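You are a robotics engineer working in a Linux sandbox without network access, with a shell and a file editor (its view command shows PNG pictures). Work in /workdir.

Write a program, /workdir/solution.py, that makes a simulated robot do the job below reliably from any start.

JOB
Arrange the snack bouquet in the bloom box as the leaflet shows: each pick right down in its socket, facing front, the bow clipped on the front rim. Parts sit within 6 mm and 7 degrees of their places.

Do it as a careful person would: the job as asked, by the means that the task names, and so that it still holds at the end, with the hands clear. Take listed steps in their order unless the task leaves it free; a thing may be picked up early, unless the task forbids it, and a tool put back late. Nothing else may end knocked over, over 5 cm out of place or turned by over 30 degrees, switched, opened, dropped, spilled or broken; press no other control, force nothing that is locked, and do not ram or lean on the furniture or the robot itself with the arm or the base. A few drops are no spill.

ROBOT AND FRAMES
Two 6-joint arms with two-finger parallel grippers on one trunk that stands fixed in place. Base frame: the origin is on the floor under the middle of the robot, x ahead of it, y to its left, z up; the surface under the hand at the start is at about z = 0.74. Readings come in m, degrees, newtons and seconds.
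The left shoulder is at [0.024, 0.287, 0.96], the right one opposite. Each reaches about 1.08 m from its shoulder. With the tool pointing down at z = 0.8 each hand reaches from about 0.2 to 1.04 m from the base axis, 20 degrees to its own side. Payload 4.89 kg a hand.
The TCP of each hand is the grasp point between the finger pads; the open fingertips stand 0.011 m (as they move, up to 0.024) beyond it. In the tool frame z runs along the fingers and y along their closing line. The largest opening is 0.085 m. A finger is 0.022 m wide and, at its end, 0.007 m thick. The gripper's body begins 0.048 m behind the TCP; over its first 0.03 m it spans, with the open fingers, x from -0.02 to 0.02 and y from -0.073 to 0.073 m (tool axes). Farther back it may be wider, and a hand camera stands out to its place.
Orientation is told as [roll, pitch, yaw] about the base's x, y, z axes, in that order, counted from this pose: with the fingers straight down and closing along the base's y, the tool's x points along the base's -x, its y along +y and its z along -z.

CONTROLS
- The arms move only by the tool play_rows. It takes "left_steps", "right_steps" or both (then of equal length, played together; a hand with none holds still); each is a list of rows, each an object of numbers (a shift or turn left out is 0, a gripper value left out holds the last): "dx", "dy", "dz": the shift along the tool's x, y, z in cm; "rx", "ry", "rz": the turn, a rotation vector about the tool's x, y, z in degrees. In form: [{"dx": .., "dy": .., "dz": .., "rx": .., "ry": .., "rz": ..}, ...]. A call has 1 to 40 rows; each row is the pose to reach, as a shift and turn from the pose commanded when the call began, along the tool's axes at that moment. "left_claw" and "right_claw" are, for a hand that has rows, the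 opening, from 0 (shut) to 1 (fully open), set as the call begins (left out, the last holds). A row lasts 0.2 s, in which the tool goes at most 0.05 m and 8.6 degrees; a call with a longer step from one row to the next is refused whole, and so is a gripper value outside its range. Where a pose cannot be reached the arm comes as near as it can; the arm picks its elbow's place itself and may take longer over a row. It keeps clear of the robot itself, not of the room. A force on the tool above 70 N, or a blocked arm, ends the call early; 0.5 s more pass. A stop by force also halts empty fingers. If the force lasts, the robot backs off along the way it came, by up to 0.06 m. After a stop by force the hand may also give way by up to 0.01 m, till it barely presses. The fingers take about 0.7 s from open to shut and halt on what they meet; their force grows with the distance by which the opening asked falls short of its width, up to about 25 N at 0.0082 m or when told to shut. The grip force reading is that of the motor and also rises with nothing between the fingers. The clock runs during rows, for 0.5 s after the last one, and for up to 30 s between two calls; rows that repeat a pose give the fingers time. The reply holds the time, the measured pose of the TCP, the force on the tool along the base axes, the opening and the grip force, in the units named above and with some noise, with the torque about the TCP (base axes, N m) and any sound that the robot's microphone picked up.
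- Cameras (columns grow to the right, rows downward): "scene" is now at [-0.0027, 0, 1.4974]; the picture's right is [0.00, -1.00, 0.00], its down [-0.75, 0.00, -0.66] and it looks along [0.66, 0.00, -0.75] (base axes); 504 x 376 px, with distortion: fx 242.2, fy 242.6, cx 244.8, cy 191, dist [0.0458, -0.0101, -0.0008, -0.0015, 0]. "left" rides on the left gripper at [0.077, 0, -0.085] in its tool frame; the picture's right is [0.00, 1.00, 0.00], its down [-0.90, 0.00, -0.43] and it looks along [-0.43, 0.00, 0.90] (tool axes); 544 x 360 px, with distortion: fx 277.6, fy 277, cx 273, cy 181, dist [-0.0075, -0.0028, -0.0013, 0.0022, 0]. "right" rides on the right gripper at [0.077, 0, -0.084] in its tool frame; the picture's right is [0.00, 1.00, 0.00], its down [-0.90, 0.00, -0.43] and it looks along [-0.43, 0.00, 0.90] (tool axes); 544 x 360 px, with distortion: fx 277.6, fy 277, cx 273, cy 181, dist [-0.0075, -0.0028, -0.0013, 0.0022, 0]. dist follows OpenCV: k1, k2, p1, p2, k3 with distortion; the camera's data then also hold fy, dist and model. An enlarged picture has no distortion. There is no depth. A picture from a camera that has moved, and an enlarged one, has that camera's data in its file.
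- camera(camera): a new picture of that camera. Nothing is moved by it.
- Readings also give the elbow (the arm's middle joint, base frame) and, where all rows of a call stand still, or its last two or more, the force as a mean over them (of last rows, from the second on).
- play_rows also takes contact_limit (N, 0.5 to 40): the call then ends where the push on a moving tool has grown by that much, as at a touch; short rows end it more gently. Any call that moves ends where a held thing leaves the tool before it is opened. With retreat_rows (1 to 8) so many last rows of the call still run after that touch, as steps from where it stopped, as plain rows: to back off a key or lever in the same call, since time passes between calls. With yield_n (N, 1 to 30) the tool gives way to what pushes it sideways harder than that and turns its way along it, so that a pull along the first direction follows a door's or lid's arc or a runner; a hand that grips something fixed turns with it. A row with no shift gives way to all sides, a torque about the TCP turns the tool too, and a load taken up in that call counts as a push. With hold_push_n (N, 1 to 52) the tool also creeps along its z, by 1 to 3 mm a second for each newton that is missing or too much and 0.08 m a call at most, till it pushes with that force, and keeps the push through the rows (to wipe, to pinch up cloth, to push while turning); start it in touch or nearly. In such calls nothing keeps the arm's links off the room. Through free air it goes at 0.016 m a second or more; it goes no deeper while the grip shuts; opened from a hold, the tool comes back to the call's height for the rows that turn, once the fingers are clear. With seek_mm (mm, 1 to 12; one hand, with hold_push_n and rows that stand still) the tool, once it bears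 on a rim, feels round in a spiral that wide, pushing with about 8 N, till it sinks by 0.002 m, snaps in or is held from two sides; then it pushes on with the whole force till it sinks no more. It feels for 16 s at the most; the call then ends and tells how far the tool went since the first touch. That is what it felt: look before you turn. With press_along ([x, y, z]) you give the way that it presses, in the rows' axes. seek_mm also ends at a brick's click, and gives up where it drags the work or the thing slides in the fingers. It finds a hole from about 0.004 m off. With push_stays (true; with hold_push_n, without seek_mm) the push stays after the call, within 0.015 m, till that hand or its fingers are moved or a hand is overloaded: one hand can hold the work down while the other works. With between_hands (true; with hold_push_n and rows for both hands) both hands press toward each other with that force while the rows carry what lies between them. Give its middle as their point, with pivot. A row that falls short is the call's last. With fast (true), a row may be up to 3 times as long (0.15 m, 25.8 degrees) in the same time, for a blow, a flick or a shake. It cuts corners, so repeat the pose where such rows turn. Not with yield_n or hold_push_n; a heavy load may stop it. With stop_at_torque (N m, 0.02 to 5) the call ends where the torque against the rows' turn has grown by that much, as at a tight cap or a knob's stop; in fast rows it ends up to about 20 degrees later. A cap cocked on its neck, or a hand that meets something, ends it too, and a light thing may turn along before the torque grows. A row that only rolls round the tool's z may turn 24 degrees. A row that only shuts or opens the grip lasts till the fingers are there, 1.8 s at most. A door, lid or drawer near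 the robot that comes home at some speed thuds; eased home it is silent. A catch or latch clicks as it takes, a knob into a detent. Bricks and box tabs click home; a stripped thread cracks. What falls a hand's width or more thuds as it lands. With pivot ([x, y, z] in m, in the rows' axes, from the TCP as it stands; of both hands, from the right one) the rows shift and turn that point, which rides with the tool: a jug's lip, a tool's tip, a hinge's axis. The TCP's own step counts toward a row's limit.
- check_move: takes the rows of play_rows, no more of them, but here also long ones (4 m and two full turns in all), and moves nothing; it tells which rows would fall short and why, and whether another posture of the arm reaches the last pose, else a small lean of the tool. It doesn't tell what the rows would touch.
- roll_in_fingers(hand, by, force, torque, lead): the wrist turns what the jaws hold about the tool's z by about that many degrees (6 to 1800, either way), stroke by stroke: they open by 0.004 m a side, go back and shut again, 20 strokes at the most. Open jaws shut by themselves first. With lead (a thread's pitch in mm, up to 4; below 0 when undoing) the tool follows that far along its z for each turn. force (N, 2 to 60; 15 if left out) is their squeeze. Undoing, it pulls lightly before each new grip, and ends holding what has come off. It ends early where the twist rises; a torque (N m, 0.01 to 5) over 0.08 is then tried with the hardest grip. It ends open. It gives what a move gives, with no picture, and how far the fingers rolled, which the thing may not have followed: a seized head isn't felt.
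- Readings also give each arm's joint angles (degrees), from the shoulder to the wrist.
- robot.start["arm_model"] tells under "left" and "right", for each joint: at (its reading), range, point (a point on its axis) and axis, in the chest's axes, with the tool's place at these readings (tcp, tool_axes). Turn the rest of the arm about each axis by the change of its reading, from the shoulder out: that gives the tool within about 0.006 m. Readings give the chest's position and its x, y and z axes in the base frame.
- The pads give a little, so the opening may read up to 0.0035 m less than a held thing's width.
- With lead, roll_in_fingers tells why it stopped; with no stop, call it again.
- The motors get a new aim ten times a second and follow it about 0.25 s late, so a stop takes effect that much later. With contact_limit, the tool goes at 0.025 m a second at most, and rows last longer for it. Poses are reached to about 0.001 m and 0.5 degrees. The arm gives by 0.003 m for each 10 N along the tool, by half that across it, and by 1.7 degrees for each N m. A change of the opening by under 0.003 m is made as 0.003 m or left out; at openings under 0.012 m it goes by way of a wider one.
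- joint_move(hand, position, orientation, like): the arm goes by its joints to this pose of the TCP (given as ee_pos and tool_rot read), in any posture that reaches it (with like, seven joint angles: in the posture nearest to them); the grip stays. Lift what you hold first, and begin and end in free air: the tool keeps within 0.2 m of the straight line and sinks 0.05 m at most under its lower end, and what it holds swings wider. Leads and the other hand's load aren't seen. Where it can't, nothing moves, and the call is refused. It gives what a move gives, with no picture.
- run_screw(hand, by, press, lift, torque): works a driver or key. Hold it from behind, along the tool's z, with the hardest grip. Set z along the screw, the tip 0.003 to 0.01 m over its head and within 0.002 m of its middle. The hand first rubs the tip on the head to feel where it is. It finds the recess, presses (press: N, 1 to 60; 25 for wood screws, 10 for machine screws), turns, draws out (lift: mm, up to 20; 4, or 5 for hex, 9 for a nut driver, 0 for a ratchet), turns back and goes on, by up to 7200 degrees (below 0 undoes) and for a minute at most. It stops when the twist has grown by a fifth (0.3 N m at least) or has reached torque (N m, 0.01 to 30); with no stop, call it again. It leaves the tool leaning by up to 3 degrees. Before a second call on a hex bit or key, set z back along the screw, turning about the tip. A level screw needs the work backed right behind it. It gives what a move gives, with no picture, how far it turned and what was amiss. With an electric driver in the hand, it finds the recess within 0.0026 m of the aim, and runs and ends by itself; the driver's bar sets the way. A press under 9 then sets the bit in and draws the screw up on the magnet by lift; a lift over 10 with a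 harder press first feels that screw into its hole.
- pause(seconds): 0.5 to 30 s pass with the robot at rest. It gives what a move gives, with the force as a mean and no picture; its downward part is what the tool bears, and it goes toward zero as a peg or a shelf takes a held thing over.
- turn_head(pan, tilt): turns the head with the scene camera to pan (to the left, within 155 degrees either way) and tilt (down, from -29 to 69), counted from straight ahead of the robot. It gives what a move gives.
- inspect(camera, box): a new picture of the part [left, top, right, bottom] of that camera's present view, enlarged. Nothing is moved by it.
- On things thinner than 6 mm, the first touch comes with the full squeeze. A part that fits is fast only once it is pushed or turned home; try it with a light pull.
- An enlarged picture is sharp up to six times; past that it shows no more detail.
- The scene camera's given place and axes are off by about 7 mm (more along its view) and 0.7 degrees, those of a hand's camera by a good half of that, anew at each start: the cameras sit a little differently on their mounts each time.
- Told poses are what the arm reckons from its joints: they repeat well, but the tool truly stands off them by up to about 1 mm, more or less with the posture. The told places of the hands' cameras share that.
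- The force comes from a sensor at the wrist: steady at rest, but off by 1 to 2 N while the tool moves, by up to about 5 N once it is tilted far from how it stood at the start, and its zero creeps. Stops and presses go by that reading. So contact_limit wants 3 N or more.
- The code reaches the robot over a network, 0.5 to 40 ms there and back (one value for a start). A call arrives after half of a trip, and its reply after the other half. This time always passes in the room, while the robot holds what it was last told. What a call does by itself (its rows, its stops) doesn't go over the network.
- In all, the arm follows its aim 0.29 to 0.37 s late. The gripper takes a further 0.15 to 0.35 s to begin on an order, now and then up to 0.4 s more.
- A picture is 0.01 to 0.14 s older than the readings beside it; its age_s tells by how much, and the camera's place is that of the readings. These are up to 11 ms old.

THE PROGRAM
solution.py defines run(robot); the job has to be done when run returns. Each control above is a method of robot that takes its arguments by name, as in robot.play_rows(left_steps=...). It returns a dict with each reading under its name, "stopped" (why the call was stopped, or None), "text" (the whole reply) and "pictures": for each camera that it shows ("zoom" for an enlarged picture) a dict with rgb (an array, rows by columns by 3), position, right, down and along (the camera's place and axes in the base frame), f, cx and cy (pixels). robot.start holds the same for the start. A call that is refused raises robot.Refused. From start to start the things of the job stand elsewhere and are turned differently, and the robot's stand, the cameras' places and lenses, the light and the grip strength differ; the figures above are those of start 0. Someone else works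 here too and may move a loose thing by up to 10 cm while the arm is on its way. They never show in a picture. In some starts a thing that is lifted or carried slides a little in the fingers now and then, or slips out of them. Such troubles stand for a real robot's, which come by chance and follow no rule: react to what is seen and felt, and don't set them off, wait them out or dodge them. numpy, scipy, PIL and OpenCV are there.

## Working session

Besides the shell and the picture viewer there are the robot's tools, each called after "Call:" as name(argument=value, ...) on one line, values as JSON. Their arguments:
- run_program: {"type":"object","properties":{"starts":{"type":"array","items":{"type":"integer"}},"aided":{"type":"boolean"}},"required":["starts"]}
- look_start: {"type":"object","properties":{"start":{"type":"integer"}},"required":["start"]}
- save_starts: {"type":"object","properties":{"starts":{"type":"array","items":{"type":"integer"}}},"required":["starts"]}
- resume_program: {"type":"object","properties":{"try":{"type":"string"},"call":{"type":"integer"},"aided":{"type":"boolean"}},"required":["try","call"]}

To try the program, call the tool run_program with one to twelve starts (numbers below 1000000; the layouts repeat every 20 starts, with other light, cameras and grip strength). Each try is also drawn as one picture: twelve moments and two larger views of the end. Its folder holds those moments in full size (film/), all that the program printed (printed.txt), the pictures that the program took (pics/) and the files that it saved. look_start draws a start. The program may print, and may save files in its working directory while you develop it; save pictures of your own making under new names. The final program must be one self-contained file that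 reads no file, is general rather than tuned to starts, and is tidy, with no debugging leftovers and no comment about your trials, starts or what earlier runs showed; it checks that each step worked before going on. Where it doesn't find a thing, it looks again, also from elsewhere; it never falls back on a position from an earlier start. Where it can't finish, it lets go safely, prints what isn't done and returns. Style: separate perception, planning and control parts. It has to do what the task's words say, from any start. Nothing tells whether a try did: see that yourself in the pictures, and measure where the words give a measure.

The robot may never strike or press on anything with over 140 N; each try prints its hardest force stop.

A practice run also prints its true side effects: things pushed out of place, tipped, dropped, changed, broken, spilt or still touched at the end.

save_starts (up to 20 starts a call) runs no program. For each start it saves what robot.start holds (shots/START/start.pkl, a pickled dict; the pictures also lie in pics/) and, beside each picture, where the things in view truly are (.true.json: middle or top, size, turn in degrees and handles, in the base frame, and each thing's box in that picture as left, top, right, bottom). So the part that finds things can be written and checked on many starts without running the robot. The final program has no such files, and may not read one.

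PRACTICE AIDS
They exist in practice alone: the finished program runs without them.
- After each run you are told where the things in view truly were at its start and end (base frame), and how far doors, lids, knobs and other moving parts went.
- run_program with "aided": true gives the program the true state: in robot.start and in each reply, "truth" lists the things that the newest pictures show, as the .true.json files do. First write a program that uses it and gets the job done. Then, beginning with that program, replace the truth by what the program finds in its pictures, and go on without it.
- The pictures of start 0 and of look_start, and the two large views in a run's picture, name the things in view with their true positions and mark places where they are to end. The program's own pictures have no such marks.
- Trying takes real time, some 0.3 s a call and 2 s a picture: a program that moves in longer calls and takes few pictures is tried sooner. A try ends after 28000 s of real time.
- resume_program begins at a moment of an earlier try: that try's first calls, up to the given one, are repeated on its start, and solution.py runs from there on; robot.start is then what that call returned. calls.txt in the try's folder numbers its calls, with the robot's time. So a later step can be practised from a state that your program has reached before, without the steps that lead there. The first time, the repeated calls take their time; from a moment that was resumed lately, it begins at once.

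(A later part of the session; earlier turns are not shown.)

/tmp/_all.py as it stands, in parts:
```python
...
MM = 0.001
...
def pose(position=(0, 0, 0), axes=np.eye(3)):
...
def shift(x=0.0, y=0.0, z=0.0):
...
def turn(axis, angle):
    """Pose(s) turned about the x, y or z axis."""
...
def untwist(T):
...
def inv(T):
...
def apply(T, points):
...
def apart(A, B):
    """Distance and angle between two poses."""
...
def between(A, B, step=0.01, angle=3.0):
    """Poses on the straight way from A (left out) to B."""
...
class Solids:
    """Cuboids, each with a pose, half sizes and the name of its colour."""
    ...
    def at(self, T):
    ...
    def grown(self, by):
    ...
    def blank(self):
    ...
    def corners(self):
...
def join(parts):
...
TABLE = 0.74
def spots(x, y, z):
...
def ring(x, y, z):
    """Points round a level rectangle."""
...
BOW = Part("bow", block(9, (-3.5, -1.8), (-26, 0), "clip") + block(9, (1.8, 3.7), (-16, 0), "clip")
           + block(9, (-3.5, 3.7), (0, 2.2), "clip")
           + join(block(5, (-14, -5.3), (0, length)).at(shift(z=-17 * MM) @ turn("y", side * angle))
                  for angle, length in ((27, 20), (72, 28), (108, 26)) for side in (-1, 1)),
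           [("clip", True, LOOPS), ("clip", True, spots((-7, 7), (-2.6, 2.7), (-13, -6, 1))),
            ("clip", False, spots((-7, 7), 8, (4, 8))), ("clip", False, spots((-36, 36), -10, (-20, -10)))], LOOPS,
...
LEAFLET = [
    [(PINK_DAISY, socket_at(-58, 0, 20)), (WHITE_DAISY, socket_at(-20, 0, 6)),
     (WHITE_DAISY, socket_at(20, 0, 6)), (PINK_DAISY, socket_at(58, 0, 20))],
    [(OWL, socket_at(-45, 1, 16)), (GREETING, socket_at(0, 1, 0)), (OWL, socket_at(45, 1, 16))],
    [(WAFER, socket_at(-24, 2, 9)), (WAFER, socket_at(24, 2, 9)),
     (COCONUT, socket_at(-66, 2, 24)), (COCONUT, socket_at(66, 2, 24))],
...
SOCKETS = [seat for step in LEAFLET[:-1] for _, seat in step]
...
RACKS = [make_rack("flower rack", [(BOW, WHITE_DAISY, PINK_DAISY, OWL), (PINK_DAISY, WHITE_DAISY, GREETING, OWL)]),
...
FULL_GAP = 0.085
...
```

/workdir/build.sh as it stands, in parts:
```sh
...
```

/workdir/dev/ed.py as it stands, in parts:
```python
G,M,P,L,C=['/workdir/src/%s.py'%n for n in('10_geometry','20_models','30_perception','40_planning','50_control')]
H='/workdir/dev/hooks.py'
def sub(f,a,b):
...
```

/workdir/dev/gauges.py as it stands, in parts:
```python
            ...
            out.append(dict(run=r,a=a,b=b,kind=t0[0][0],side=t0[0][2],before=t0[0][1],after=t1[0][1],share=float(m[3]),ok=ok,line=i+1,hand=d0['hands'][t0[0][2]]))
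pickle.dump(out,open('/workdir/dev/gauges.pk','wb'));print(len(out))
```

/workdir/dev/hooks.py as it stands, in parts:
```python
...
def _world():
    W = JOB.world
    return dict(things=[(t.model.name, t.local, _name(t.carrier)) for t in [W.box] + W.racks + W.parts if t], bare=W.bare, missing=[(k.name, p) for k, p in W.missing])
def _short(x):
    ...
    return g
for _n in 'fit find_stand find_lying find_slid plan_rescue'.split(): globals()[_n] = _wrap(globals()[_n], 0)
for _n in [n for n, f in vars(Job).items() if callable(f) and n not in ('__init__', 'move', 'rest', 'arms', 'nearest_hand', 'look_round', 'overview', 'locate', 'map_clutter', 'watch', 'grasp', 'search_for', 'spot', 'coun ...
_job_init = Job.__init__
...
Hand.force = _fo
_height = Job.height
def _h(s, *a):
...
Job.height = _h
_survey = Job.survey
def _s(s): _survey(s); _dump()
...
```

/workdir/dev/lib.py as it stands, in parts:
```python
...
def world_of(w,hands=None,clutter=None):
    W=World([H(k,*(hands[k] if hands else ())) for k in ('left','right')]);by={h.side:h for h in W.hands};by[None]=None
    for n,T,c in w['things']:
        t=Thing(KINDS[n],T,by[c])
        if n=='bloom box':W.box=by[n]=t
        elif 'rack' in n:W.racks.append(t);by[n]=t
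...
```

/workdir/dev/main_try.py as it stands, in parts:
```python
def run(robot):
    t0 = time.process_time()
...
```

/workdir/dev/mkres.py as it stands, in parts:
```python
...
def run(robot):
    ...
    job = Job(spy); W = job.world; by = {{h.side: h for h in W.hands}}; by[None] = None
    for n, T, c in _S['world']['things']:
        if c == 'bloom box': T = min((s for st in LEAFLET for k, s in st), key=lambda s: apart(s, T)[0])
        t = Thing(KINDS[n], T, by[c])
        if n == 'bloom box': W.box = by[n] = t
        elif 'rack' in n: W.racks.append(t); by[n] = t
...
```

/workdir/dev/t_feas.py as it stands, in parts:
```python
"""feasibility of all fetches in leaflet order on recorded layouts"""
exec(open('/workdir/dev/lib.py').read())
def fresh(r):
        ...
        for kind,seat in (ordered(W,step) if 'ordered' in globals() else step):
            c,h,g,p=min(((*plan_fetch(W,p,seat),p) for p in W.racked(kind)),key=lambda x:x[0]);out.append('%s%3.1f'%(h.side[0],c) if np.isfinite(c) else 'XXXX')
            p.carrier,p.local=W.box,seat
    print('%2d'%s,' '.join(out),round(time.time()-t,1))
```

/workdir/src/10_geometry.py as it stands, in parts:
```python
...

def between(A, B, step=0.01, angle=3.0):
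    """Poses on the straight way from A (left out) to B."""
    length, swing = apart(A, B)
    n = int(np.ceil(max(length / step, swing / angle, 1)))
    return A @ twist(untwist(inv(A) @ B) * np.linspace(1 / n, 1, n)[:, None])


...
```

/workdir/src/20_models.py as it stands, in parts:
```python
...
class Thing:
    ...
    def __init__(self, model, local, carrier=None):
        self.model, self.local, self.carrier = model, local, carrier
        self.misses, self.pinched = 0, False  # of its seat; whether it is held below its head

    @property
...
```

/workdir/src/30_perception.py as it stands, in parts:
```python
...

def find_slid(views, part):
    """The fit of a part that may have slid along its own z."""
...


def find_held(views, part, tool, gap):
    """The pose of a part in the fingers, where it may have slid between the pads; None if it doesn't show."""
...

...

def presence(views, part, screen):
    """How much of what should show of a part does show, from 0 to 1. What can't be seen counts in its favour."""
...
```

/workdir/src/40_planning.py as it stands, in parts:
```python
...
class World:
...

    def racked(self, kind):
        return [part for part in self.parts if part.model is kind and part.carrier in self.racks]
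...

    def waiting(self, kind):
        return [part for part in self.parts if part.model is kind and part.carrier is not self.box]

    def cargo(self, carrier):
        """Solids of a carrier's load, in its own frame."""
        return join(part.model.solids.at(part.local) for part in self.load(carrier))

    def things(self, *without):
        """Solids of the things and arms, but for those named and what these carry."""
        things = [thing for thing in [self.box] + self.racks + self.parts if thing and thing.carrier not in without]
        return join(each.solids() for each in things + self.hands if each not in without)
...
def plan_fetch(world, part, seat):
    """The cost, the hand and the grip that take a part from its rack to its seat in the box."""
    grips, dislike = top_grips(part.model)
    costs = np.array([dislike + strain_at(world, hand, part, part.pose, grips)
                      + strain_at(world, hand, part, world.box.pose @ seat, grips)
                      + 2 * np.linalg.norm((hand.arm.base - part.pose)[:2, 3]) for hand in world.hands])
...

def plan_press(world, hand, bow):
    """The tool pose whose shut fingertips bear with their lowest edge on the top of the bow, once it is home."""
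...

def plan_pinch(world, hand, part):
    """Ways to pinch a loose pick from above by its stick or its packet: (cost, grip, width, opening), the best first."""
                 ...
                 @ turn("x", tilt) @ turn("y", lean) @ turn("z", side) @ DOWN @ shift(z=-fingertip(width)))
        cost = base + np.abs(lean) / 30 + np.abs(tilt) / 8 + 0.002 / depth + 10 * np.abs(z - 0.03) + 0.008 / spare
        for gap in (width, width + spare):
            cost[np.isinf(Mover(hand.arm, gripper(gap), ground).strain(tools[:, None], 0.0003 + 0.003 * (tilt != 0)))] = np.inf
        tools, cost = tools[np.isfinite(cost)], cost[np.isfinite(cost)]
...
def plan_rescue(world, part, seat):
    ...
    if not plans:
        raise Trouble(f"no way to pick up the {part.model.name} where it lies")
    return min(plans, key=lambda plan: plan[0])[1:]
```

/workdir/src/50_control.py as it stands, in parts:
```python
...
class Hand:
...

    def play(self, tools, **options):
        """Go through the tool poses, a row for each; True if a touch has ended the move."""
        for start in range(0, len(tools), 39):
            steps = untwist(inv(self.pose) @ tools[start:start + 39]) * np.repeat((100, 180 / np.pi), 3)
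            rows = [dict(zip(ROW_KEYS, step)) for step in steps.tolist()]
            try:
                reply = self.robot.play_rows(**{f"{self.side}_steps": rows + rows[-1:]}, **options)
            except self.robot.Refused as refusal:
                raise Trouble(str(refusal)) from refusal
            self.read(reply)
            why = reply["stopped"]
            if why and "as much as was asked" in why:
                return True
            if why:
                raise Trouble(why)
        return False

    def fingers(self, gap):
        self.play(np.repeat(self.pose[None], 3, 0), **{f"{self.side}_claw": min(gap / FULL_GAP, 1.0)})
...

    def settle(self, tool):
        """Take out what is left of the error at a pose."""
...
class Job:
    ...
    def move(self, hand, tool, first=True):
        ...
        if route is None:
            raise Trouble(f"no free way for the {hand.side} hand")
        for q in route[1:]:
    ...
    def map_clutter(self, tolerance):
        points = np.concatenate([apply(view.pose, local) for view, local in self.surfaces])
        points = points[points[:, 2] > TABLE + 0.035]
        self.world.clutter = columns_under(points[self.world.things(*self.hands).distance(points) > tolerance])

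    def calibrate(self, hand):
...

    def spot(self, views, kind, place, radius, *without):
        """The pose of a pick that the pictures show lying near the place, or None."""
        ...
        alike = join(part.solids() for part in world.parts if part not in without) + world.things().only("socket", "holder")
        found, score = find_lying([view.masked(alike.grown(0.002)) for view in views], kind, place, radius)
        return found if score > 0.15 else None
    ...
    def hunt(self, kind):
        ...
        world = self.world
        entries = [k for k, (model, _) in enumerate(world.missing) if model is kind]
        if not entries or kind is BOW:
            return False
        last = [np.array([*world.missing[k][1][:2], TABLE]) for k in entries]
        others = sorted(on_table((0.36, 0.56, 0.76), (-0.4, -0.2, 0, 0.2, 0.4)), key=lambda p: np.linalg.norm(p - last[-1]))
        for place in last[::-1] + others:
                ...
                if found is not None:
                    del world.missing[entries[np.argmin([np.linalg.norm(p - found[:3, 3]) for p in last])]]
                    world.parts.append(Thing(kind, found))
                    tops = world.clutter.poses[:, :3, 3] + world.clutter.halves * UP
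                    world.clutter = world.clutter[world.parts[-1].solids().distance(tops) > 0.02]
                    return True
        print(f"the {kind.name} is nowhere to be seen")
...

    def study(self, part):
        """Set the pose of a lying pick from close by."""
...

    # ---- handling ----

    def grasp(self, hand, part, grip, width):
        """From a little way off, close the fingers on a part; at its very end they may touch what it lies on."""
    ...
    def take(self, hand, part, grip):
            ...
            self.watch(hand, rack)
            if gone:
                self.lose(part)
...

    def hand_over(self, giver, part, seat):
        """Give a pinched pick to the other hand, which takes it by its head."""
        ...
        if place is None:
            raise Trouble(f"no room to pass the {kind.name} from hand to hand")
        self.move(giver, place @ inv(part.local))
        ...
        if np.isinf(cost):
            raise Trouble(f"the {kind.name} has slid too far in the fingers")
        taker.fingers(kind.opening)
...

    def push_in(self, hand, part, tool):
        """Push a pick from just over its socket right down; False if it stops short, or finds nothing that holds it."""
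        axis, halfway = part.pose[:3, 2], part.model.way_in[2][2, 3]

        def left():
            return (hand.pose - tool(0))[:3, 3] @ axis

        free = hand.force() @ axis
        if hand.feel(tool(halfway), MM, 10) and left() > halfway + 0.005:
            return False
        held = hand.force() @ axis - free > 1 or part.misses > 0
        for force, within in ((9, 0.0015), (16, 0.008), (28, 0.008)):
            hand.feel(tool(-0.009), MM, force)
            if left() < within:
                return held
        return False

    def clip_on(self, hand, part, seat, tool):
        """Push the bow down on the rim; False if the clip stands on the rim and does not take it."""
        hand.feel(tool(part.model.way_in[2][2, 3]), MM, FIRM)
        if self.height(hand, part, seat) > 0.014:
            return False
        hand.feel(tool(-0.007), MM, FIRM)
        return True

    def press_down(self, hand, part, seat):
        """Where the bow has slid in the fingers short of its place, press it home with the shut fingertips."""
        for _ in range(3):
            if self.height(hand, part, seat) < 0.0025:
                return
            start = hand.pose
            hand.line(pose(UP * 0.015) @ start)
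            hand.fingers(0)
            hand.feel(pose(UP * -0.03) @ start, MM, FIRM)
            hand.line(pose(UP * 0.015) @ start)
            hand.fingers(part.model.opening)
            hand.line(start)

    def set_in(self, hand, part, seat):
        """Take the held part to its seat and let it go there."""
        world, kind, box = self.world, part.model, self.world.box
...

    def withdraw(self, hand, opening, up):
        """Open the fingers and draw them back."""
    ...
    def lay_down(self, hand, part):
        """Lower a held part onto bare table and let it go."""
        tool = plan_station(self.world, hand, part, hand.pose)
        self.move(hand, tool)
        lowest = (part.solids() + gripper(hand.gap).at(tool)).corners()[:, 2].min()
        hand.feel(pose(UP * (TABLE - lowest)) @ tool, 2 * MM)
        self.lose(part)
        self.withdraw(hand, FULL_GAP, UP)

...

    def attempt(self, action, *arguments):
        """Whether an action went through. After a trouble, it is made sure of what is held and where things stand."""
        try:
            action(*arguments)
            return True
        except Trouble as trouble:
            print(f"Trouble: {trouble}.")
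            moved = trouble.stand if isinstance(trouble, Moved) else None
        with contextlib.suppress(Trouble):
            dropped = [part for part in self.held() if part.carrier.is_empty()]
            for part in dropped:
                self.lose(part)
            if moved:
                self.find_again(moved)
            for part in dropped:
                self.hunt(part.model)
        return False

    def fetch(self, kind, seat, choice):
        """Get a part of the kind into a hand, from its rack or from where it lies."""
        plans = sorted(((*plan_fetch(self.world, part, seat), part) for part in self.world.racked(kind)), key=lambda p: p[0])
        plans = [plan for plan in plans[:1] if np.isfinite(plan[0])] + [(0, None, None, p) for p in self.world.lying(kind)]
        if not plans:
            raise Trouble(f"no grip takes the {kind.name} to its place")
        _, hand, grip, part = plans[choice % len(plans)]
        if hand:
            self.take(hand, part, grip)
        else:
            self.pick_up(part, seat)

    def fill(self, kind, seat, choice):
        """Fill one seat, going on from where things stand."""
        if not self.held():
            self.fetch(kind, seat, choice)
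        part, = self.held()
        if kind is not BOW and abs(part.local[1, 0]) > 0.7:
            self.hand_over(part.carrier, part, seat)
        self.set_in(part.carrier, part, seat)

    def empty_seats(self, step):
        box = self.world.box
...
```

```bash
cd /workdir && cp -r src /tmp/src_bak3 && cat > /tmp/e1.py <<'E'
import sys;sys.path.insert(0,'/workdir/dev')
from ed import *
# ---------- geometry / models
sub(G,'''def between(A, B, step=0.01, angle=3.0):
    """Poses on the straight way from A (left out) to B."""
    length, swing = apart(A, B)
    n = int(np.ceil(max(length / step, swing / angle, 1)))''','''def between(A, B, step=0.01, angle=3.0, most=39):
    """Poses on the straight way from A (left out) to B."""
    length, swing = apart(A, B)
    n = min(int(np.ceil(max(length / step, swing / angle, 1))), most)''')
sub(M,'''        self.misses, self.pinched = 0, False  # of its seat; whether it is held below its head
''','''        self.misses = 0       # how often the fingers have missed it, or it has missed its seat
        self.pinched = False  # it is held in a way that does not take it to its seat
        self.home = False     # it is right down in its seat
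''')
# ---------- perception
swap(P,'def find_slid(','def find_held(','''def find_standing(views, kind, sockets, screen):
    """The pose of a pick that stands in one of the sockets, right down or not; None if it doesn't show."""
    poses = (sockets[:, None] @ placed(spots(0, 0, np.arange(0, 17, 2)))).reshape(-1, 4, 4)
    best = likeliest(views, kind.signs + kind.pattern[4:], poses, 0.002, 1)[0]
    return best if presence(views, Thing(kind, best), screen) > 0.7 else None


''')
# ---------- planning
swap(L,'    def racked(self, kind):','    def cargo(','''    def waiting(self, kind):
        return [part for part in self.parts if part.model is kind and not part.home]

    def open_sockets(self):
        """The empty sockets of the box and the racks, as (stand, pose on it)."""
        sockets = [(self.box, seat) for seat in SOCKETS]
        sockets += [(rack, seat) for rack, (_, seats) in zip(self.racks, RACKS) for kind, seat in seats if kind is not BOW]
        return [(stand, seat) for stand, seat in sockets if all(apart(seat, part.local)[0] > 0.017 for part in self.load(stand))]

''')
swap(L,'def plan_press(','def plan_pinch(','''def plan_press(world, bow, seat):
    """The hand, and its pose in the box's frame, whose shut fingertips bear on the top of the bow once that is home."""
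    box, options = world.box, list(itertools.product(range(28, 64, 7), (0, -12, 12), (0, 90, 180, 270)))
    presses = np.array([seat @ shift(0, -0.005, 0.0007) @ turn("y", roll) @ turn("x", lean)
                        @ shift(y=0.011 if spin % 180 else 0.007) @ turn("z", spin) @ DOWN @ shift(z=-fingertip(0))
                        for lean, roll, spin in options])
    series = box.pose @ np.stack([pose(UP * height) @ presses for height in (0, 0.015, 0.03)], 1)
    picks = join(part.solids() for part in world.load(box) if part is not bow)
    costs = np.array([world.mover(hand, 0, box, world.other(hand)).strain(series, 0.002)
                      + Mover(hand.arm, gripper(0), picks).strain(series, -0.005, 0.008)
                      + 0.5 * np.nan_to_num(travel(hand.arm.joints(series[:, 0]), hand.arm.joints(hand.pose)))
                      + [abs(roll) / 12 for _, roll, _ in options] for hand in world.hands])
    if np.isinf(costs.min()):
        raise NoWay("no room to press the bow down")
    side, k = np.unravel_index(costs.argmin(), costs.shape)
    return world.hands[side], presses[k]


''')
sub(L,'''0.008 / spare
''','''0.008 / spare
        cost += part.misses * RANDOM.random(len(cost))
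''')
sub(L,'''        raise Trouble(f"no way to pick up the''','''        raise NoWay(f"no way to pick up the''')
# ---------- control
swap(C,'    def play(self, tools','    def fingers(','''    def play(self, tools, **options):
        """Go through the tool poses, a row for each; True if a touch has ended the move."""
        steps = untwist(inv(self.pose) @ tools) * np.repeat((100, 180 / np.pi), 3)
        rows = [dict(zip(ROW_KEYS, step)) for step in steps.tolist()]
        try:
            reply = self.robot.play_rows(**{f"{self.side}_steps": rows + rows[-1:]}, **options)
        except self.robot.Refused as refusal:
            raise Trouble(str(refusal)) from refusal
        self.read(reply)
        why = reply["stopped"]
        if why and "as much as was asked" not in why:
            raise Trouble(why)
        return bool(why)

''')
sub(C,'''    def settle(self, tool):''','''    def bear_down(self, force):
        """Press straight down from where the tool touches."""
        self.play(np.repeat(self.pose[None], 20, 0), hold_push_n=force, press_along=(-self.pose[2, :3]).tolist())

    def is_caught(self, free):
        """Whether what is held resists a light pull; free is the force on it in free air."""
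        slack = 0
        while slack < 4:
            push = (self.force() - free) @ UP
            if push < -1.5:
                return True
            slack += 1 if push < 1 else 0.3
            self.line(pose(UP * (1 + max(push, 0) / 4) * MM) @ self.pose)
        return False

    def settle(self, tool):''')
sub(C,'raise Trouble(f"no free way for','raise NoWay(f"no free way for')
sub(C,'''        points = points[points[:, 2] > TABLE + 0.035]
        self.world.clutter = columns_under(points[self.world.things(*self.hands).distance(points) > tolerance])''',
'''        points = points[points[:, 2] > TABLE + 0.035]
        beside = self.world.things(*self.hands).distance(points * (1, 1, 0) + UP * TABLE) > tolerance
        self.world.clutter = columns_under(points[beside])''')
sub(C,'found, score = find_lying(','found, score = find_loose(')
swap(C,'    def study(self, part):','    # ---- handling ----','''    def recover(self, kind, tip):
        """Find a pick that has got away; it may have fallen into a socket, and stand there."""
        world = self.world
        near = [Thing(kind, seat, stand) for stand, seat in world.open_sockets()
                if kind is not BOW and np.linalg.norm((stand.pose @ seat)[:2, 3] - tip[:2]) < 0.05]
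        if near:
            points, screen = np.vstack([signs_of(part) for part in near]), world.things(*self.hands)
            views = self.look_round(self.nearest_hand(tip), points, 0.025, Solids(), 3, (35, 50), (0.3, 0.36), screen)
            found = find_standing(views, kind, np.array([part.pose for part in near]), screen)
            if found is not None:
                self.regain(kind, found).pass_to(min(near, key=lambda part: apart(part.pose, found)[0]).carrier)
                return
        self.hunt(kind)

    def study(self, part):
        """Set the pose of a loose pick from close by."""
        kind, world = part.model, self.world
        for _ in range(3):
            points, screen = apply(part.pose, np.vstack([kind.foot, kind.head])), world.things(part, *self.hands)
            middle = points.mean(0)
            views = self.look_round(self.nearest_hand(middle), points, 0.03, Solids(), 3, (20, 35, 50), (0.24, 0.3, 0.36), screen)
            guess = self.spot(views, kind, middle, 0.08, part)
            if guess is None:
                break
            solids = kind.solids + screen.grown(-0.001).at(inv(guess)).blank()
            found = fit(views, solids, guess, spread_of(0.003, (4, 4, 3)), 0.003, step=MM)
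            distance, angle = apart(part.pose, guess)
            part.local = found.pose if found.share > 0.4 else guess
            if distance < 0.02 and angle < 60:
                return
        self.lose(part)
        raise Trouble(f"the {kind.name} is not where it lay")

    def gauge(self, hand, part):
        """Measure how the part sits in the fingers, with the cameras of both hands."""
        helper, kind = self.world.other(hand), part.model
        points, views = apply(part.pose, np.vstack([kind.foot, kind.head])), []
        for tool in gauge_views(self.world, hand, kind, hand.pose, part.pose)[1]:
            self.move(helper, tool)
            views.append(helper.view(points, 0.02, self.arms(), MM))
        if len(views) < 2:
            raise NoWay(f"no room to look at the {kind.name} in the hand")
        found = find_held(views + [hand.view(points, 0.02, self.arms())], part, hand.pose, hand.gap)
        if found is None:
            raise NoWay(f"the {kind.name} is not to be seen in the hand")
        part.local = inv(hand.pose) @ found

    def audit(self, step):
        """Look from several sides at what a step has put in the box, and go after what does not stand there."""
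        world, box = self.world, self.world.box
        parts = [part for part in world.load(box) if part.home and part.model in dict(step)]
        points = np.vstack([apply(box.pose, ring(95, 56, 69))] + [signs_of(part) for part in parts])
        views = self.look_round(self.nearest_hand(box.pose[:3, 3]), points, 0.03, world.things(box, *self.hands), 4,
                                (35, 50), (0.34, 0.42), world.things(*parts, *self.hands))
        self.locate(box, views, 0)
        self.go_after([part for part in parts if presence(views, part, world.things(part, *self.hands)) < 0.6])

    def go_after(self, parts, moved=None):
        """Find parts that have got away, and the box or the rack that has been moved."""
        for part in parts:
            self.lose(part)
        tips = [part.pose[:3, 3] for part in parts]
        if moved:
            self.find_again(moved)
        for part, tip in zip(parts, tips):
            self.recover(part.model, tip)

''')
sub(C,'''                    del world.missing[entries[np.argmin([np.linalg.norm(p - found[:3, 3]) for p in last])]]
                    world.parts.append(Thing(kind, found))
                    tops = world.clutter.poses[:, :3, 3] + world.clutter.halves * UP
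                    world.clutter = world.clutter[world.parts[-1].solids().distance(tops) > 0.02]
''','''                    self.regain(kind, found)
''')
sub(C,'''        entries = [k for k, (model, _) in enumerate(world.missing) if model is kind]
        if not entries or kind is BOW:
            return False
        last = [np.array([*world.missing[k][1][:2], TABLE]) for k in entries]
''','''        last = [np.array([*tip[:2], TABLE]) for model, tip in world.missing if model is kind]
        if not last or kind is BOW:
            return False
''')
sub(C,'''    def spot(self, views''','''    def regain(self, kind, place):
        """Enter a missing part at the place where it has been found."""
        world, part = self.world, Thing(kind, place)
        del world.missing[np.argmin([np.linalg.norm(tip - place[:3, 3]) if model is kind else np.inf
                                     for model, tip in world.missing])]
        world.parts.append(part)
        tops = world.clutter.poses[:, :3, 3] + world.clutter.halves * UP
        world.clutter = world.clutter[part.solids().distance(tops) > 0.02]
        return part

    def spot(self, views''')
sub(P,'''def presence(views''','''def signs_of(part):
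    return apply(part.pose, np.vstack([points for _, _, points in part.model.signs]))


def presence(views''')
swap(C,'    def grasp(self, hand','    def hand_over(','''    def grasp(self, hand, part, grip, width, pinched=False):
        """From a little way off, close the fingers on a part; at its very end they may touch what it lies on."""
        goal = part.pose @ grip
        part.misses += 1
        if hand.feel(goal, 2 * MM):
            if apart(hand.pose, goal)[0] > 0.006:
                raise Trouble(f"the fingers met something on their way to the {part.model.name}")
            hand.line(hand.pose @ shift(z=fingertip(hand.gap) - fingertip(width)))
        hand.fingers(0)
        if not max(width - 0.008, EMPTY) < hand.gap < width + 0.006:
            raise Trouble(f"the fingers did not close on the {part.model.name}")
        part.pass_to(hand)
        part.misses, part.pinched = 0, pinched

    def take(self, hand, part, grip):
        """Take a part by its head, and draw it out of where it stands or leans."""
        stand, kind, axis = part.carrier, part.model, part.pose[:3, 2]
        self.rest(self.world.other(hand))
        if stand:
            hand.fingers(FULL_GAP)
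            self.hover(hand, backed_off(part.pose @ grip, axis, LIFT), stand)
        hand.fingers(kind.opening)
        self.move(hand, backed_off(part.pose @ grip, axis, LIFT))
        try:
            self.grasp(hand, part, grip, kind.thickness)
        except Trouble:
            gone = hand.gap < EMPTY
            self.withdraw(hand, kind.opening, axis)
            if stand:
                self.move(hand, above(self.world, hand, hand.pose, stand))
                hand.fingers(FULL_GAP)
                self.watch(hand, stand)
                if gone or part.misses > 2:
                    self.lose(part)
            raise
        hand.feel(pose(axis * LIFT) @ hand.pose, 4 * MM, 12)

    def pick_up(self, part, seat):
        """Lift a loose pick: by its head if the fingers can get round that, or else with a pinch."""
        world = self.world
        self.study(part)
        cost, hand, grip = plan_fetch(world, part, seat)
        if np.isfinite(cost) and part.misses < 2:
            self.take(hand, part, grip)
            return
        hand, pinch, width, opening = plan_rescue(world, part, seat)
        tool = part.pose @ pinch
        self.rest(world.other(hand))
        hand.fingers(opening)
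        self.move(hand, tool @ shift(z=-LIFT))
        view = hand.view(signs_of(part), 0.04, self.arms())
        if presence([view], part, world.things(part, *self.hands)) < 0.25 and not part.misses:
            part.misses += 1
            raise Trouble(f"the {part.model.name} is not where it lay")
        try:
            self.grasp(hand, part, pinch, width, pinched=True)
        except Trouble:
            self.withdraw(hand, opening, -tool[:3, 2])
            raise
        hand.feel(hand.pose @ shift(z=-LIFT), 3 * MM, 12)

''')
sub(C,'raise Trouble(f"no room to pass','raise NoWay(f"no room to pass')
sub(C,'raise Trouble(f"the {kind.name} has slid','raise NoWay(f"the {kind.name} has slid')
swap(C,'    def push_in(self','    def withdraw(','''    def push_in(self, hand, part, tool):
        """Push a pick from just over its socket right down; False if it stops short, or finds nothing that drags on it."""
        axis, halfway = part.pose[:3, 2], part.model.way_in[2][2, 3]

        def left():
            return (hand.pose - tool(0))[:3, 3] @ axis

        free = hand.force() @ axis
        if hand.feel(tool(halfway), MM, 10) and left() > halfway + 0.005:
            return False
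        if hand.force() @ axis - free < 1.5:
            hand.feel(tool(halfway / 2), MM, 10)
            down = hand.force() @ axis
            hand.line(tool(left() + 0.005))
            if down - hand.force() @ axis < 1.5:
                return False
        for force, within in ((9, 0.0015), (16, 0.008), (28, 0.008)):
            hand.feel(tool(-0.009), MM, force)
            if left() < within:
                return True
        return False

    def clip_on(self, hand, part, tool):
        """Push the bow down on the rim as far as the grip holds; False if its clip does not take the rim."""
        free = hand.force()
        hand.feel(tool(part.model.way_in[2][2, 3]), MM, FIRM)
        if not hand.is_caught(free):
            return False
        hand.feel(tool(-0.007), MM, FIRM)
        return True

    def press_home(self, bow, seat):
        """Press the bow right down on the rim with the shut fingertips, no harder than it takes."""
        box = self.world.box
        hand, press = plan_press(self.world, bow, seat)

        def tool(height):
            return pose(UP * height) @ box.pose @ press

        hand.fingers(FULL_GAP)
        self.hover(hand, tool(0.03), box)
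        hand.fingers(0)
        self.move(hand, tool(0.03))
        for force in (15, 28, 40, 50):
            touched = hand.feel(tool(-0.022), MM, force if force <= 40 else TOUCH)
            if force > 40:
                hand.bear_down(force)
            left = (hand.pose - tool(0))[2, 3]
            if left < 0.0025:
                break
        hand.feel(tool(0.03), 3 * MM, 40)
        if not touched or left < -0.006:
            self.go_after([bow])
        if not -0.006 <= left < 0.004:
            raise Trouble("the bow did not go home")
        bow.local, bow.home = seat, True

    def set_in(self, hand, part, seat):
        """Take the held part to its seat and let it go there."""
        world, kind, box = self.world, part.model, self.world.box
        clear, over, _ = (shift(*NUDGES[part.misses % len(NUDGES)]) @ T for T in kind.way_in)

        def tool(offset):
            return box.pose @ seat @ offset @ inv(part.local)

        def lowered(height):
            return tool(shift(*over[:2, 3], height))

        self.move(hand, plan_station(world, hand, part, tool(clear)))
        self.gauge(hand, part)
        if np.isinf(world.mover(hand, hand.gap, world.other(hand)).strain(np.array([[tool(over), lowered(0)]]), -0.005)):
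            raise NoWay(f"no room to put the {kind.name} in as it is held")
        self.hover(hand, tool(clear), box)
        self.move(hand, tool(clear))
        self.watch(hand, box)
        hand.feel(tool(over), 2 * MM)
        hand.settle(tool(over))
        if not (self.clip_on if kind is BOW else self.push_in)(hand, part, lowered):
            part.misses += 1
            hand.feel(tool(over), 2 * MM, 30)
            hand.feel(tool(clear), 2 * MM, 10)
            raise Trouble(f"the {kind.name} did not go into its seat")
        part.carrier, part.home = box, kind is not BOW
        part.local = seat if part.home else seat @ shift(z=0.012)
        self.withdraw(hand, kind.opening, part.pose[:3, 2])

''')
swap(C,'    def attempt(self','def run(robot)','''    def attempt(self, action, *arguments):
        """The trouble that an action meets, or None. After one, it is made sure of what is held and where things stand."""
        try:
            action(*arguments)
        except Trouble as trouble:
            print(f"Trouble: {trouble}.")
            with contextlib.suppress(Trouble):
                self.go_after([part for part in self.held() if part.carrier.is_empty()], getattr(trouble, "stand", None))
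            return trouble
        return None

    def persist(self, action, *arguments):
        """Whether an action goes through within a few attempts."""
        return any(self.attempt(action, *arguments) is None for _ in range(3))

    def fetch(self, kind, seat, choice):
        """Get a part of the kind into a hand: first one that stands astray in the box, then from a rack, then a loose one."""
        world = self.world
        plans = [(*plan_fetch(world, part, seat), part) for part in world.waiting(kind) if part.carrier]
        plans = sorted((plan for plan in plans if np.isfinite(plan[0])), key=lambda p: (p[3].carrier is not world.box, p[0]))
        plans = plans[:1] + [(0, None, None, part) for part in world.waiting(kind) if not part.carrier]
        if not plans:
            raise NoWay(f"no grip takes the {kind.name} to its place")
        _, hand, grip, part = plans[choice % len(plans)]
        if hand:
            self.take(hand, part, grip)
        else:
            self.pick_up(part, seat)

    def fill(self, kind, seat, choice):
        """Fill one seat, going on from where things stand."""
        if not (self.held() or kind is BOW and self.world.waiting(BOW)[0].carrier is self.world.box):
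            self.fetch(kind, seat, choice)
        for part in self.held():
            if part.pinched:
                self.hand_over(part.carrier, part, seat)
            self.set_in(part.carrier, part, seat)
        if kind is BOW:
            self.press_home(*self.world.waiting(BOW), seat)

    def empty_seats(self, step):
        return [(kind, seat) for kind, seat in step if not any(part.home and part.local is seat for part in self.world.parts)]

    def let_go(self):
        for _ in range(3):
            for part in self.held():
                self.attempt(self.lay_down, part.carrier, part)

    def work_on(self, step, searching):
        """Fill a step's empty seats; picks that are not at hand are searched for, or else left for later."""
        for kind, seat in self.empty_seats(step):
            stuck = 0
            for choice in range(TRIES):
                if not self.empty_seats([(kind, seat)]) or not (self.world.waiting(kind) or searching and self.hunt(kind)):
                    break
                stuck = stuck + 1 if isinstance(self.attempt(self.fill, kind, seat, choice), NoWay) else 0
                if stuck > 1 and not self.held():
                    break
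                if stuck > 1:
                    self.let_go()
                    stuck = 0
            self.let_go()

    def complete(self, step):
        self.work_on(step, searching=False)
        for _ in range(2):
            self.work_on(step, searching=True)
            self.persist(self.audit, step)
            if not self.empty_seats(step):
                break

    def arrange(self):
        """Do the steps in their order; then try once more what could not be done in its turn."""
        if self.persist(self.survey):
            for step in LEAFLET + LEAFLET:
                if self.empty_seats(step):
                    self.complete(step)

    def finish(self):
        """Leave the hands empty and clear, and tell what is not done."""
        self.let_go()
        for hand in self.hands:
            self.attempt(self.rest, hand)
        for number, step in enumerate(LEAFLET, 1):
            for kind, _ in self.empty_seats(step):
                print(f"Not done: a {kind.name} of step {number} is not in its place.")


''')
sub(H,"'fit find_stand find_lying find_slid plan_rescue'","'fit find_stand find_loose find_standing find_held plan_rescue plan_press presence'")
swap(H,'_height = Job.height','_survey = Job.survey','')
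sub(H,"'height', 'push_in', 'clip_on')","'push_in', 'clip_on', 'persist', 'complete', 'go_after', 'regain')")
sub(H,"things=[(t.model.name, t.local, _name(t.carrier))","things=[(t.model.name, t.local, _name(t.carrier), t.home, t.pinched)")
E
python3 /tmp/e1.py && ./build.sh main_try && cat dev/main_try.py | head; grep -n "racked\|\.lying\|find_slid\|levelled" src/*.py
```

```text
1969 solution.py
def run(robot):
    t0 = time.process_time()
    try: _run(Spy(robot))
    except Exception: traceback.print_exc(file=_logf); _print('CRASH')
    _dump()
    print('END', [k.name for st in LEAFLET for k, _ in JOB.empty_seats(st)], 'cpu %.0f' % (time.process_time() - t0))
```

```bash
cd /workdir && cat > /tmp/e2.py <<'E'
import sys;sys.path.insert(0,'/workdir/dev')
from ed import *
sub(C,'if gone or part.misses > 2:','if gone:')
sub(L,'''    grips, dislike = top_grips(part.model)
    costs = np.array([dislike''','''    grips, dislike = top_grips(part.model)
    dislike = dislike + part.misses * RANDOM.random(len(grips))
    costs = np.array([dislike''')
sub(C,'''        """Fill one seat, going on from where things stand."""
''','''        """Fill one seat, going on from where things stand."""
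        for part in self.held():
            if part.model is not kind:
                self.lay_down(part.carrier, part)
''')
sub(C,'''        tool = plan_station(self.world, hand, part, hand.pose)
        self.move(hand, tool)
        lowest = (part.solids() + gripper(hand.gap).at(tool)).corners()[:, 2].min()
        hand.feel(pose(UP * (TABLE - lowest)) @ tool, 2 * MM)
''','''        tool = plan_laying(self.world, hand, part)
        self.move(hand, pose(UP * LIFT) @ tool)
        hand.feel(tool, 2 * MM)
''')
sub(C,'self.withdraw(hand, FULL_GAP, UP)','self.withdraw(hand, hand.gap + 0.016, UP)')
sub(L,'''def plan_press(''','''def plan_laying(world, hand, part):
    """The tool pose that puts a held part on bare table, as low as the hand can get it."""
    body = (gripper(hand.gap + 0.016) + world.cargo(hand)).corners()
    turns = turn("z", np.arange(0, 360, 30))[:, None] @ turn("x", np.arange(-90, 91, 15)) @ pose(-part.model.hold)
    tools = placed(world.bare[:6], turns.reshape(-1, 4, 4)) @ inv(part.local)
    tools[:, 2, 3] += TABLE - apply(tools, body)[..., 2].min(1)
    heights = apply(tools @ part.local, part.model.head)[..., 2].mean(1) - TABLE
    cost = (world.carrier(hand, world.other(hand)).strain((pose(UP * LIFT) @ tools)[:, None], 0.025, 0.04) + 40 * heights
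            + np.where(hand.arm.allows(hand.arm.joints(tools)), 0, np.inf) + 0.1 * np.repeat(np.arange(6), len(tools) // 6))
    if np.isinf(cost.min()):
        raise NoWay(f"no room to lay the {part.model.name} down")
    return tools[cost.argmin()]


def plan_press(''')
sub('/workdir/dev/lib.py','''    for n,T,c in w['things']:
        t=Thing(KINDS[n],T,by[c])
''','''    for n,T,c,*fl in w['things']:
        t=Thing(KINDS[n],T,by[c]);t.home,t.pinched=fl or (c=='bloom box',c in('left','right') and n!='bow' and abs(T[1,0])>.7)
        if t.home: t.local=min((s for st in LEAFLET for k,s in st),key=lambda s:apart(s,T)[0])
''')
sub('/workdir/dev/mkres.py','''    for n, T, c in _S['world']['things']:
        if c == 'bloom box': T =''','''    for n, T, c, *fl in _S['world']['things']:
        fl = fl or (c == 'bloom box', False)
        if fl[0]: T =''')
sub('/workdir/dev/mkres.py',"t = Thing(KINDS[n], T, by[c])\n","t = Thing(KINDS[n], T, by[c]); t.home, t.pinched = fl\n")
sub('/workdir/dev/t_feas.py',"for p in W.racked(kind))","for p in W.waiting(kind))")
sub('/workdir/dev/t_feas.py',"p.carrier,p.local=W.box,seat","p.carrier,p.local,p.home=W.box,seat,True")
E
python3 /tmp/e2.py && ./build.sh main_try && cat > dev/t_held.py <<'E'
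exec(open('/workdir/dev/lib.py').read())
G=pickle.load(open('/workdir/dev/gauges.pk','rb'))
for g in G[int(sys.argv[1])::int(sys.argv[2])]:
    V=[lv(g['run'],n) for n in range(g['a'],g['b']+1)];d=V[-1].raw;W=world_of(d['world'],d['hands']);h=[h for h in W.hands if h.side==g['side']][0];p=W.load(h)[0]
    t=time.time();T=find_held(V,p,h.pose,h.gap);t=time.time()-t
    tag='%s %d %s ok=%d pin=%d sh=%.2f'%(g['run'][-2:],g['a'],g['kind'],g['ok'],p.pinched,g['share'])
    if T is None: print(tag,'NONE');continue
    e=untwist(inv(h.pose@g['after'])@T);C=p.model.solids.corners();mid=apply(T,(C.min(0)+C.max(0))/2)
    tr=[np.linalg.norm(mid-x['centre']) for v in V for x in v.raw['truth'] or [] if x['name'].startswith(g['kind'].replace('bow','clip-on'))]
    if abs(e[:2]).max()>.0006 or abs(e[2])>.002 or abs(e[3:]).max()>.04 or p.pinched: print(tag,e[:3]*1000,np.degrees(e[3:]),'true %.1f'%(1000*min(tr,default=9)),'%.0fs'%t,flush=True)
E
(timeout 560 python3 dev/t_held.py 0 2 > /tmp/h0.txt 2>&1 &) ; timeout 560 python3 dev/t_held.py 1 2 > /tmp/h1.txt 2>&1; sleep 5; cat /tmp/h0.txt /tmp/h1.txt | sort
```

```text
1986 solution.py
20 87 wafer ok=1 pin=0 sh=0.84 [-1.27  0.02  2.12] [-0.    0.04  0.37] true 1.6 0s
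21 54 white daisy ok=0 pin=0 sh=0.66 [0.69 2.41 2.68] [3.29 0.14 2.77] true 162.2 1s
21 59 white daisy ok=0 pin=0 sh=0.57 NONE
21 69 white daisy ok=0 pin=0 sh=0.74 [-0.17 -2.46 -1.85] [-4.18 -0.05 -3.68] true 155.8 1s
22 103 wafer ok=0 pin=0 sh=0.72 [0.79 3.31 3.62] [-0.01  0.04 -1.31] true 0.4 1s
22 108 wafer ok=0 pin=0 sh=0.77 [-1.14 -0.13 -1.13] [-0.    0.02  0.05] true 5.4 1s
22 141 wafer ok=0 pin=1 sh=0.60 [ -1.47 -14.3  -21.79] [-14.24   0.     0.31] true 54.0 1s
22 144 wafer ok=0 pin=1 sh=0.76 [ -0.29 -10.23 -26.1 ] [  -0.69  -11.38 -177.81] true 57.2 1s
22 147 wafer ok=0 pin=1 sh=0.68 [ -1.87 -14.53 -17.57] [-13.21   0.32   0.23] true 52.0 1s
22 150 wafer ok=0 pin=1 sh=0.62 [ -5.78 -12.48 -14.34] [-12.7    4.77  -5.14] true 55.8 1s
22 153 wafer ok=0 pin=1 sh=0.55 [ -0.66   0.06 -25.24] [-0.23  0.47 -2.51] true 42.8 1s
22 156 wafer ok=0 pin=1 sh=0.72 [  0.69   0.56 -27.29] [   0.24   -0.06 -179.82] true 37.8 1s
22 159 wafer ok=0 pin=1 sh=0.72 [ -1.91 -17.4  -18.63] [-17.     1.64  -5.58] true 48.7 1s
22 162 wafer ok=0 pin=1 sh=0.51 [ -0.6    1.34 -28.38] [-0.2  -0.4  -2.81] true 45.8 1s
22 172 wafer ok=0 pin=1 sh=0.60 [  4.26  -1.18 -34.96] [-3.41 -7.16 -1.77] true 41.8 1s
22 175 wafer ok=0 pin=1 sh=0.67 [  1.44  -0.08 -16.96] [-4.85 -5.76 -6.9 ] true 53.9 1s
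22 178 wafer ok=0 pin=1 sh=0.65 [ -2.32 -19.47 -20.58] [-19.5    0.77  -8.56] true 45.2 1s
22 181 wafer ok=0 pin=1 sh=0.60 [ -4.01 -26.88 -16.49] [-23.77   2.77  -7.03] true 46.5 1s
22 184 wafer ok=0 pin=1 sh=0.73 [  0.22  -0.1  -22.81] [-0.21 -0.19 -6.15] true 48.4 1s
22 187 wafer ok=0 pin=1 sh=0.67 [  2.91 -14.81  -9.41] [-15.65  -0.86  -5.35] true 58.3 1s
22 190 wafer ok=0 pin=1 sh=0.77 [  0.49  -0.44 -19.65] [-0.21 -0.43 -2.76] true 51.3 1s
22 193 wafer ok=0 pin=1 sh=0.66 [ -4.48  -8.33 -15.25] [-9.81  3.49 -2.5 ] true 56.2 1s
22 196 wafer ok=0 pin=1 sh=0.76 [ -1.2   -0.3  -25.14] [  1.63   1.2  177.91] true 45.7 1s
22 199 wafer ok=0 pin=1 sh=0.72 [  0.56  -0.37 -29.67] [ -0.24   1.03 176.25] true 45.8 1s
22 202 wafer ok=0 pin=1 sh=0.72 [ -2.82   4.27 -22.43] [  -3.91    4.44 -178.24] true 48.6 1s
22 205 wafer ok=0 pin=1 sh=0.54 [ -0.39 -11.45  -5.84] [-11.29   0.12  -0.55] true 56.4 1s
22 208 wafer ok=0 pin=1 sh=0.82 [  0.43   5.6  -24.13] [ -0.9   -6.11 176.17] true 46.4 1s
22 211 wafer ok=0 pin=1 sh=0.56 [  0.5    0.35 -30.03] [  -0.3    -0.18 -178.64] true 38.1 1s
22 214 wafer ok=0 pin=1 sh=0.75 [  0.36  -0.55 -21.86] [-0.12 -0.37  0.01] true 49.3 1s
22 217 wafer ok=0 pin=1 sh=0.63 [ -1.65 -15.28 -17.74] [-16.56   0.72  -3.74] true 47.9 1s
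22 233 money ok=1 pin=0 sh=0.88 [ -0.91   0.02 -10.29] [ 0.01 -0.    0.2 ] true 1.7 1s
22 67 pink daisy ok=1 pin=0 sh=0.80 [  0.32  -0.18 -15.75] [-0.28 -0.19  0.31] true 16.8 1s
22 97 wafer ok=1 pin=0 sh=0.77 [0.85 3.77 3.65] [-0.08  0.12 -0.08] true 3.1 0s
23 71 owl ok=0 pin=0 sh=0.88 [ 1.36 -1.74 -1.07] [0.17 0.13 1.7 ] true 0.3 1s
23 98 wafer ok=1 pin=0 sh=0.85 [1.12 0.41 2.68] [ 0.14 -0.01 -0.27] true 2.0 0s
27 232 wafer ok=1 pin=0 sh=0.83 [1.01 0.88 2.51] [0.16 0.07 1.48] true 2.6 0s
27 238 wafer ok=0 pin=0 sh=0.82 [2.14 0.11 2.71] [ 0.2  -0.07  1.79] true 2.8 0s
27 293 money ok=0 pin=1 sh=0.44 [ 1.94  3.81 -6.9 ] [  5.29   6.07 -89.27] true 0.7 1s
27 296 money ok=0 pin=1 sh=0.50 [ 2.08  0.18 -2.48] [  0.08   0.04 -87.62] true 1.4 1s
27 299 money ok=0 pin=1 sh=0.55 [ 1.65  1.42 -2.72] [ -0.17   0.65 -89.97] true 0.5 1s
27 302 money ok=0 pin=1 sh=0.49 [-2.71 -1.85  0.92] [ -2.78  -2.71 -93.23] true 0.7 1s
27 305 money ok=0 pin=1 sh=0.52 [2.77 0.93 0.37] [ -0.03  -1.19 -94.06] true 1.1 1s
29 107 wafer ok=1 pin=0 sh=0.85 [1.18 1.05 2.49] [ 0.2  -0.36 -0.2 ] true 3.4 1s
29 113 wafer ok=1 pin=0 sh=0.87 [0.87 1.09 2.4 ] [0.02 0.01 0.04] true 2.7 0s
29 136 coconut ok=1 pin=0 sh=0.81 [ 1.33 -0.39 -0.98] [0.   0.42 1.9 ] true 3.6 1s
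29 157 money ok=1 pin=0 sh=0.85 [-0.88 -0.03 -1.11] [-0.01 -0.01 -0.24] true 0.4 1s
29 75 pink daisy ok=1 pin=0 sh=0.86 [  0.47  -0.31 -17.96] [-0.33  0.25  0.23] true 18.0 1s
31 88 wafer ok=1 pin=0 sh=0.80 [0.9  1.51 2.29] [-0.06 -0.04 -0.58] true 2.0 0s
31 94 wafer ok=1 pin=0 sh=0.80 [ 0.46 -1.48 -3.63] [-0.03 -0.02 -0.32] true 2.5 0s
34 78 white daisy ok=0 pin=1 sh=0.41 NONE
36 113 wafer ok=1 pin=0 sh=0.81 [0.7  0.98 1.16] [ 0.06 -0.11  0.28] true 1.4 0s
36 119 wafer ok=1 pin=0 sh=0.83 [0.94 0.38 1.21] [ 0.05 -0.26 -0.11] true 2.5 1s
36 49 white daisy ok=1 pin=0 sh=0.98 [ -0.44  -0.21 -26.78] [-0.04  0.07 -2.27] true 26.2 1s
t5 150 owl ok=0 pin=0 sh=0.91 [-1.8   0.69 -7.31] [0.12 0.06 1.  ] true 2.8 1s
t5 177 wafer ok=1 pin=0 sh=0.90 [-1.06  0.97  1.86] [ 0.05  0.01 -0.92] true 2.2 1s
t5 183 wafer ok=1 pin=0 sh=0.85 [1.2  2.36 3.05] [ 0.09 -0.04 -0.63] true 3.2 1s
t5 51 pink daisy ok=1 pin=0 sh=0.93 [-1.08 -2.09 -0.2 ] [-2.21 -1.44  0.55] true 2.0 1s
```

```bash
cd /workdir && grep -n -A16 'def find_held' /tmp/src_bak2/30_perception.py; grep -n -A8 'def make_packet' /tmp/src_bak2/20_models.py; cat > dev/v_held.py <<'E'
exec(open('/workdir/dev/lib.py').read())
G=pickle.load(open('/workdir/dev/gauges.pk','rb'));ims=[]
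for key in sys.argv[1:]:
    r,a=key.split('/');g=[g for g in G if g['run'].endswith('t'+r) and g['a']==int(a)][0]
    V=[lv(g['run'],n) for n in range(g['a'],g['b']+1)];d=V[-1].raw;W=world_of(d['world'],d['hands']);h=[h for h in W.hands if h.side==g['side']][0];p=W.load(h)[0]
    T=find_held(V,p,h.pose,h.gap)
    for v in V:
        im=draw(v,p.model.solids,h.pose@g['after'],col=(0,0,255),step=3*MM)
        if T is not None: im=draw(v,p.model.solids,T,im,col=(255,0,0),step=3*MM)
        im=crop(im,v,p.model.solids.at(h.pose@g['after']).corners(),m=40);s=min(440/im.shape[0],500/im.shape[1]);ims.append(cv2.resize(im,None,fx=s,fy=s,interpolation=cv2.INTER_AREA))
mont(ims,3)
E
python3 dev/v_held.py 22/97 22/103 36/49
```

```text
291:def find_held(views, part, tool, gap):
292-    """The fit of a part in the fingers, where it may have slid between the pads. The last view is the hand's own."""
293-    pads = tool @ shift(z=fingertip(gap) - 0.012)
294-    slides = RANDOM.normal(size=(6000, 6)) * spread_of((0.008, 0.0015, 0.008), (1.5, 12, 0.5)) * RANDOM.random((6000, 1))
295-    searched, _ = search(views[:-1], part.model.pattern, pads @ twist(slides) @ inv(pads) @ part.pose,
296-                         spread_of(0.002, (1.5, 3, 0)))
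297-    solids, spread = squeezed(part.model, gap), spread_of(0.003, (4, 4, 1))
298-    rough = max((fit(views, solids, guess, spread, 0.003, step=MM)
299-                 for guess in (searched, part.pose, shift(z=-0.005) @ part.pose)), key=lambda found: found.count)
300-    return fit(views, solids, rough.pose, spread, 0.0015, step=MM)
301-
302-
303-def squeezed(kind, gap):
304-    """A part's solids in the grip: a daisy is pressed flat."""
305-    solids = kind.solids.at(np.eye(4)).grown(0)
306-    if kind in (PINK_DAISY, WHITE_DAISY) and abs(gap - kind.thickness) < 0.003:
307-        solids.poses[:, 1, 3] *= 0.5
```

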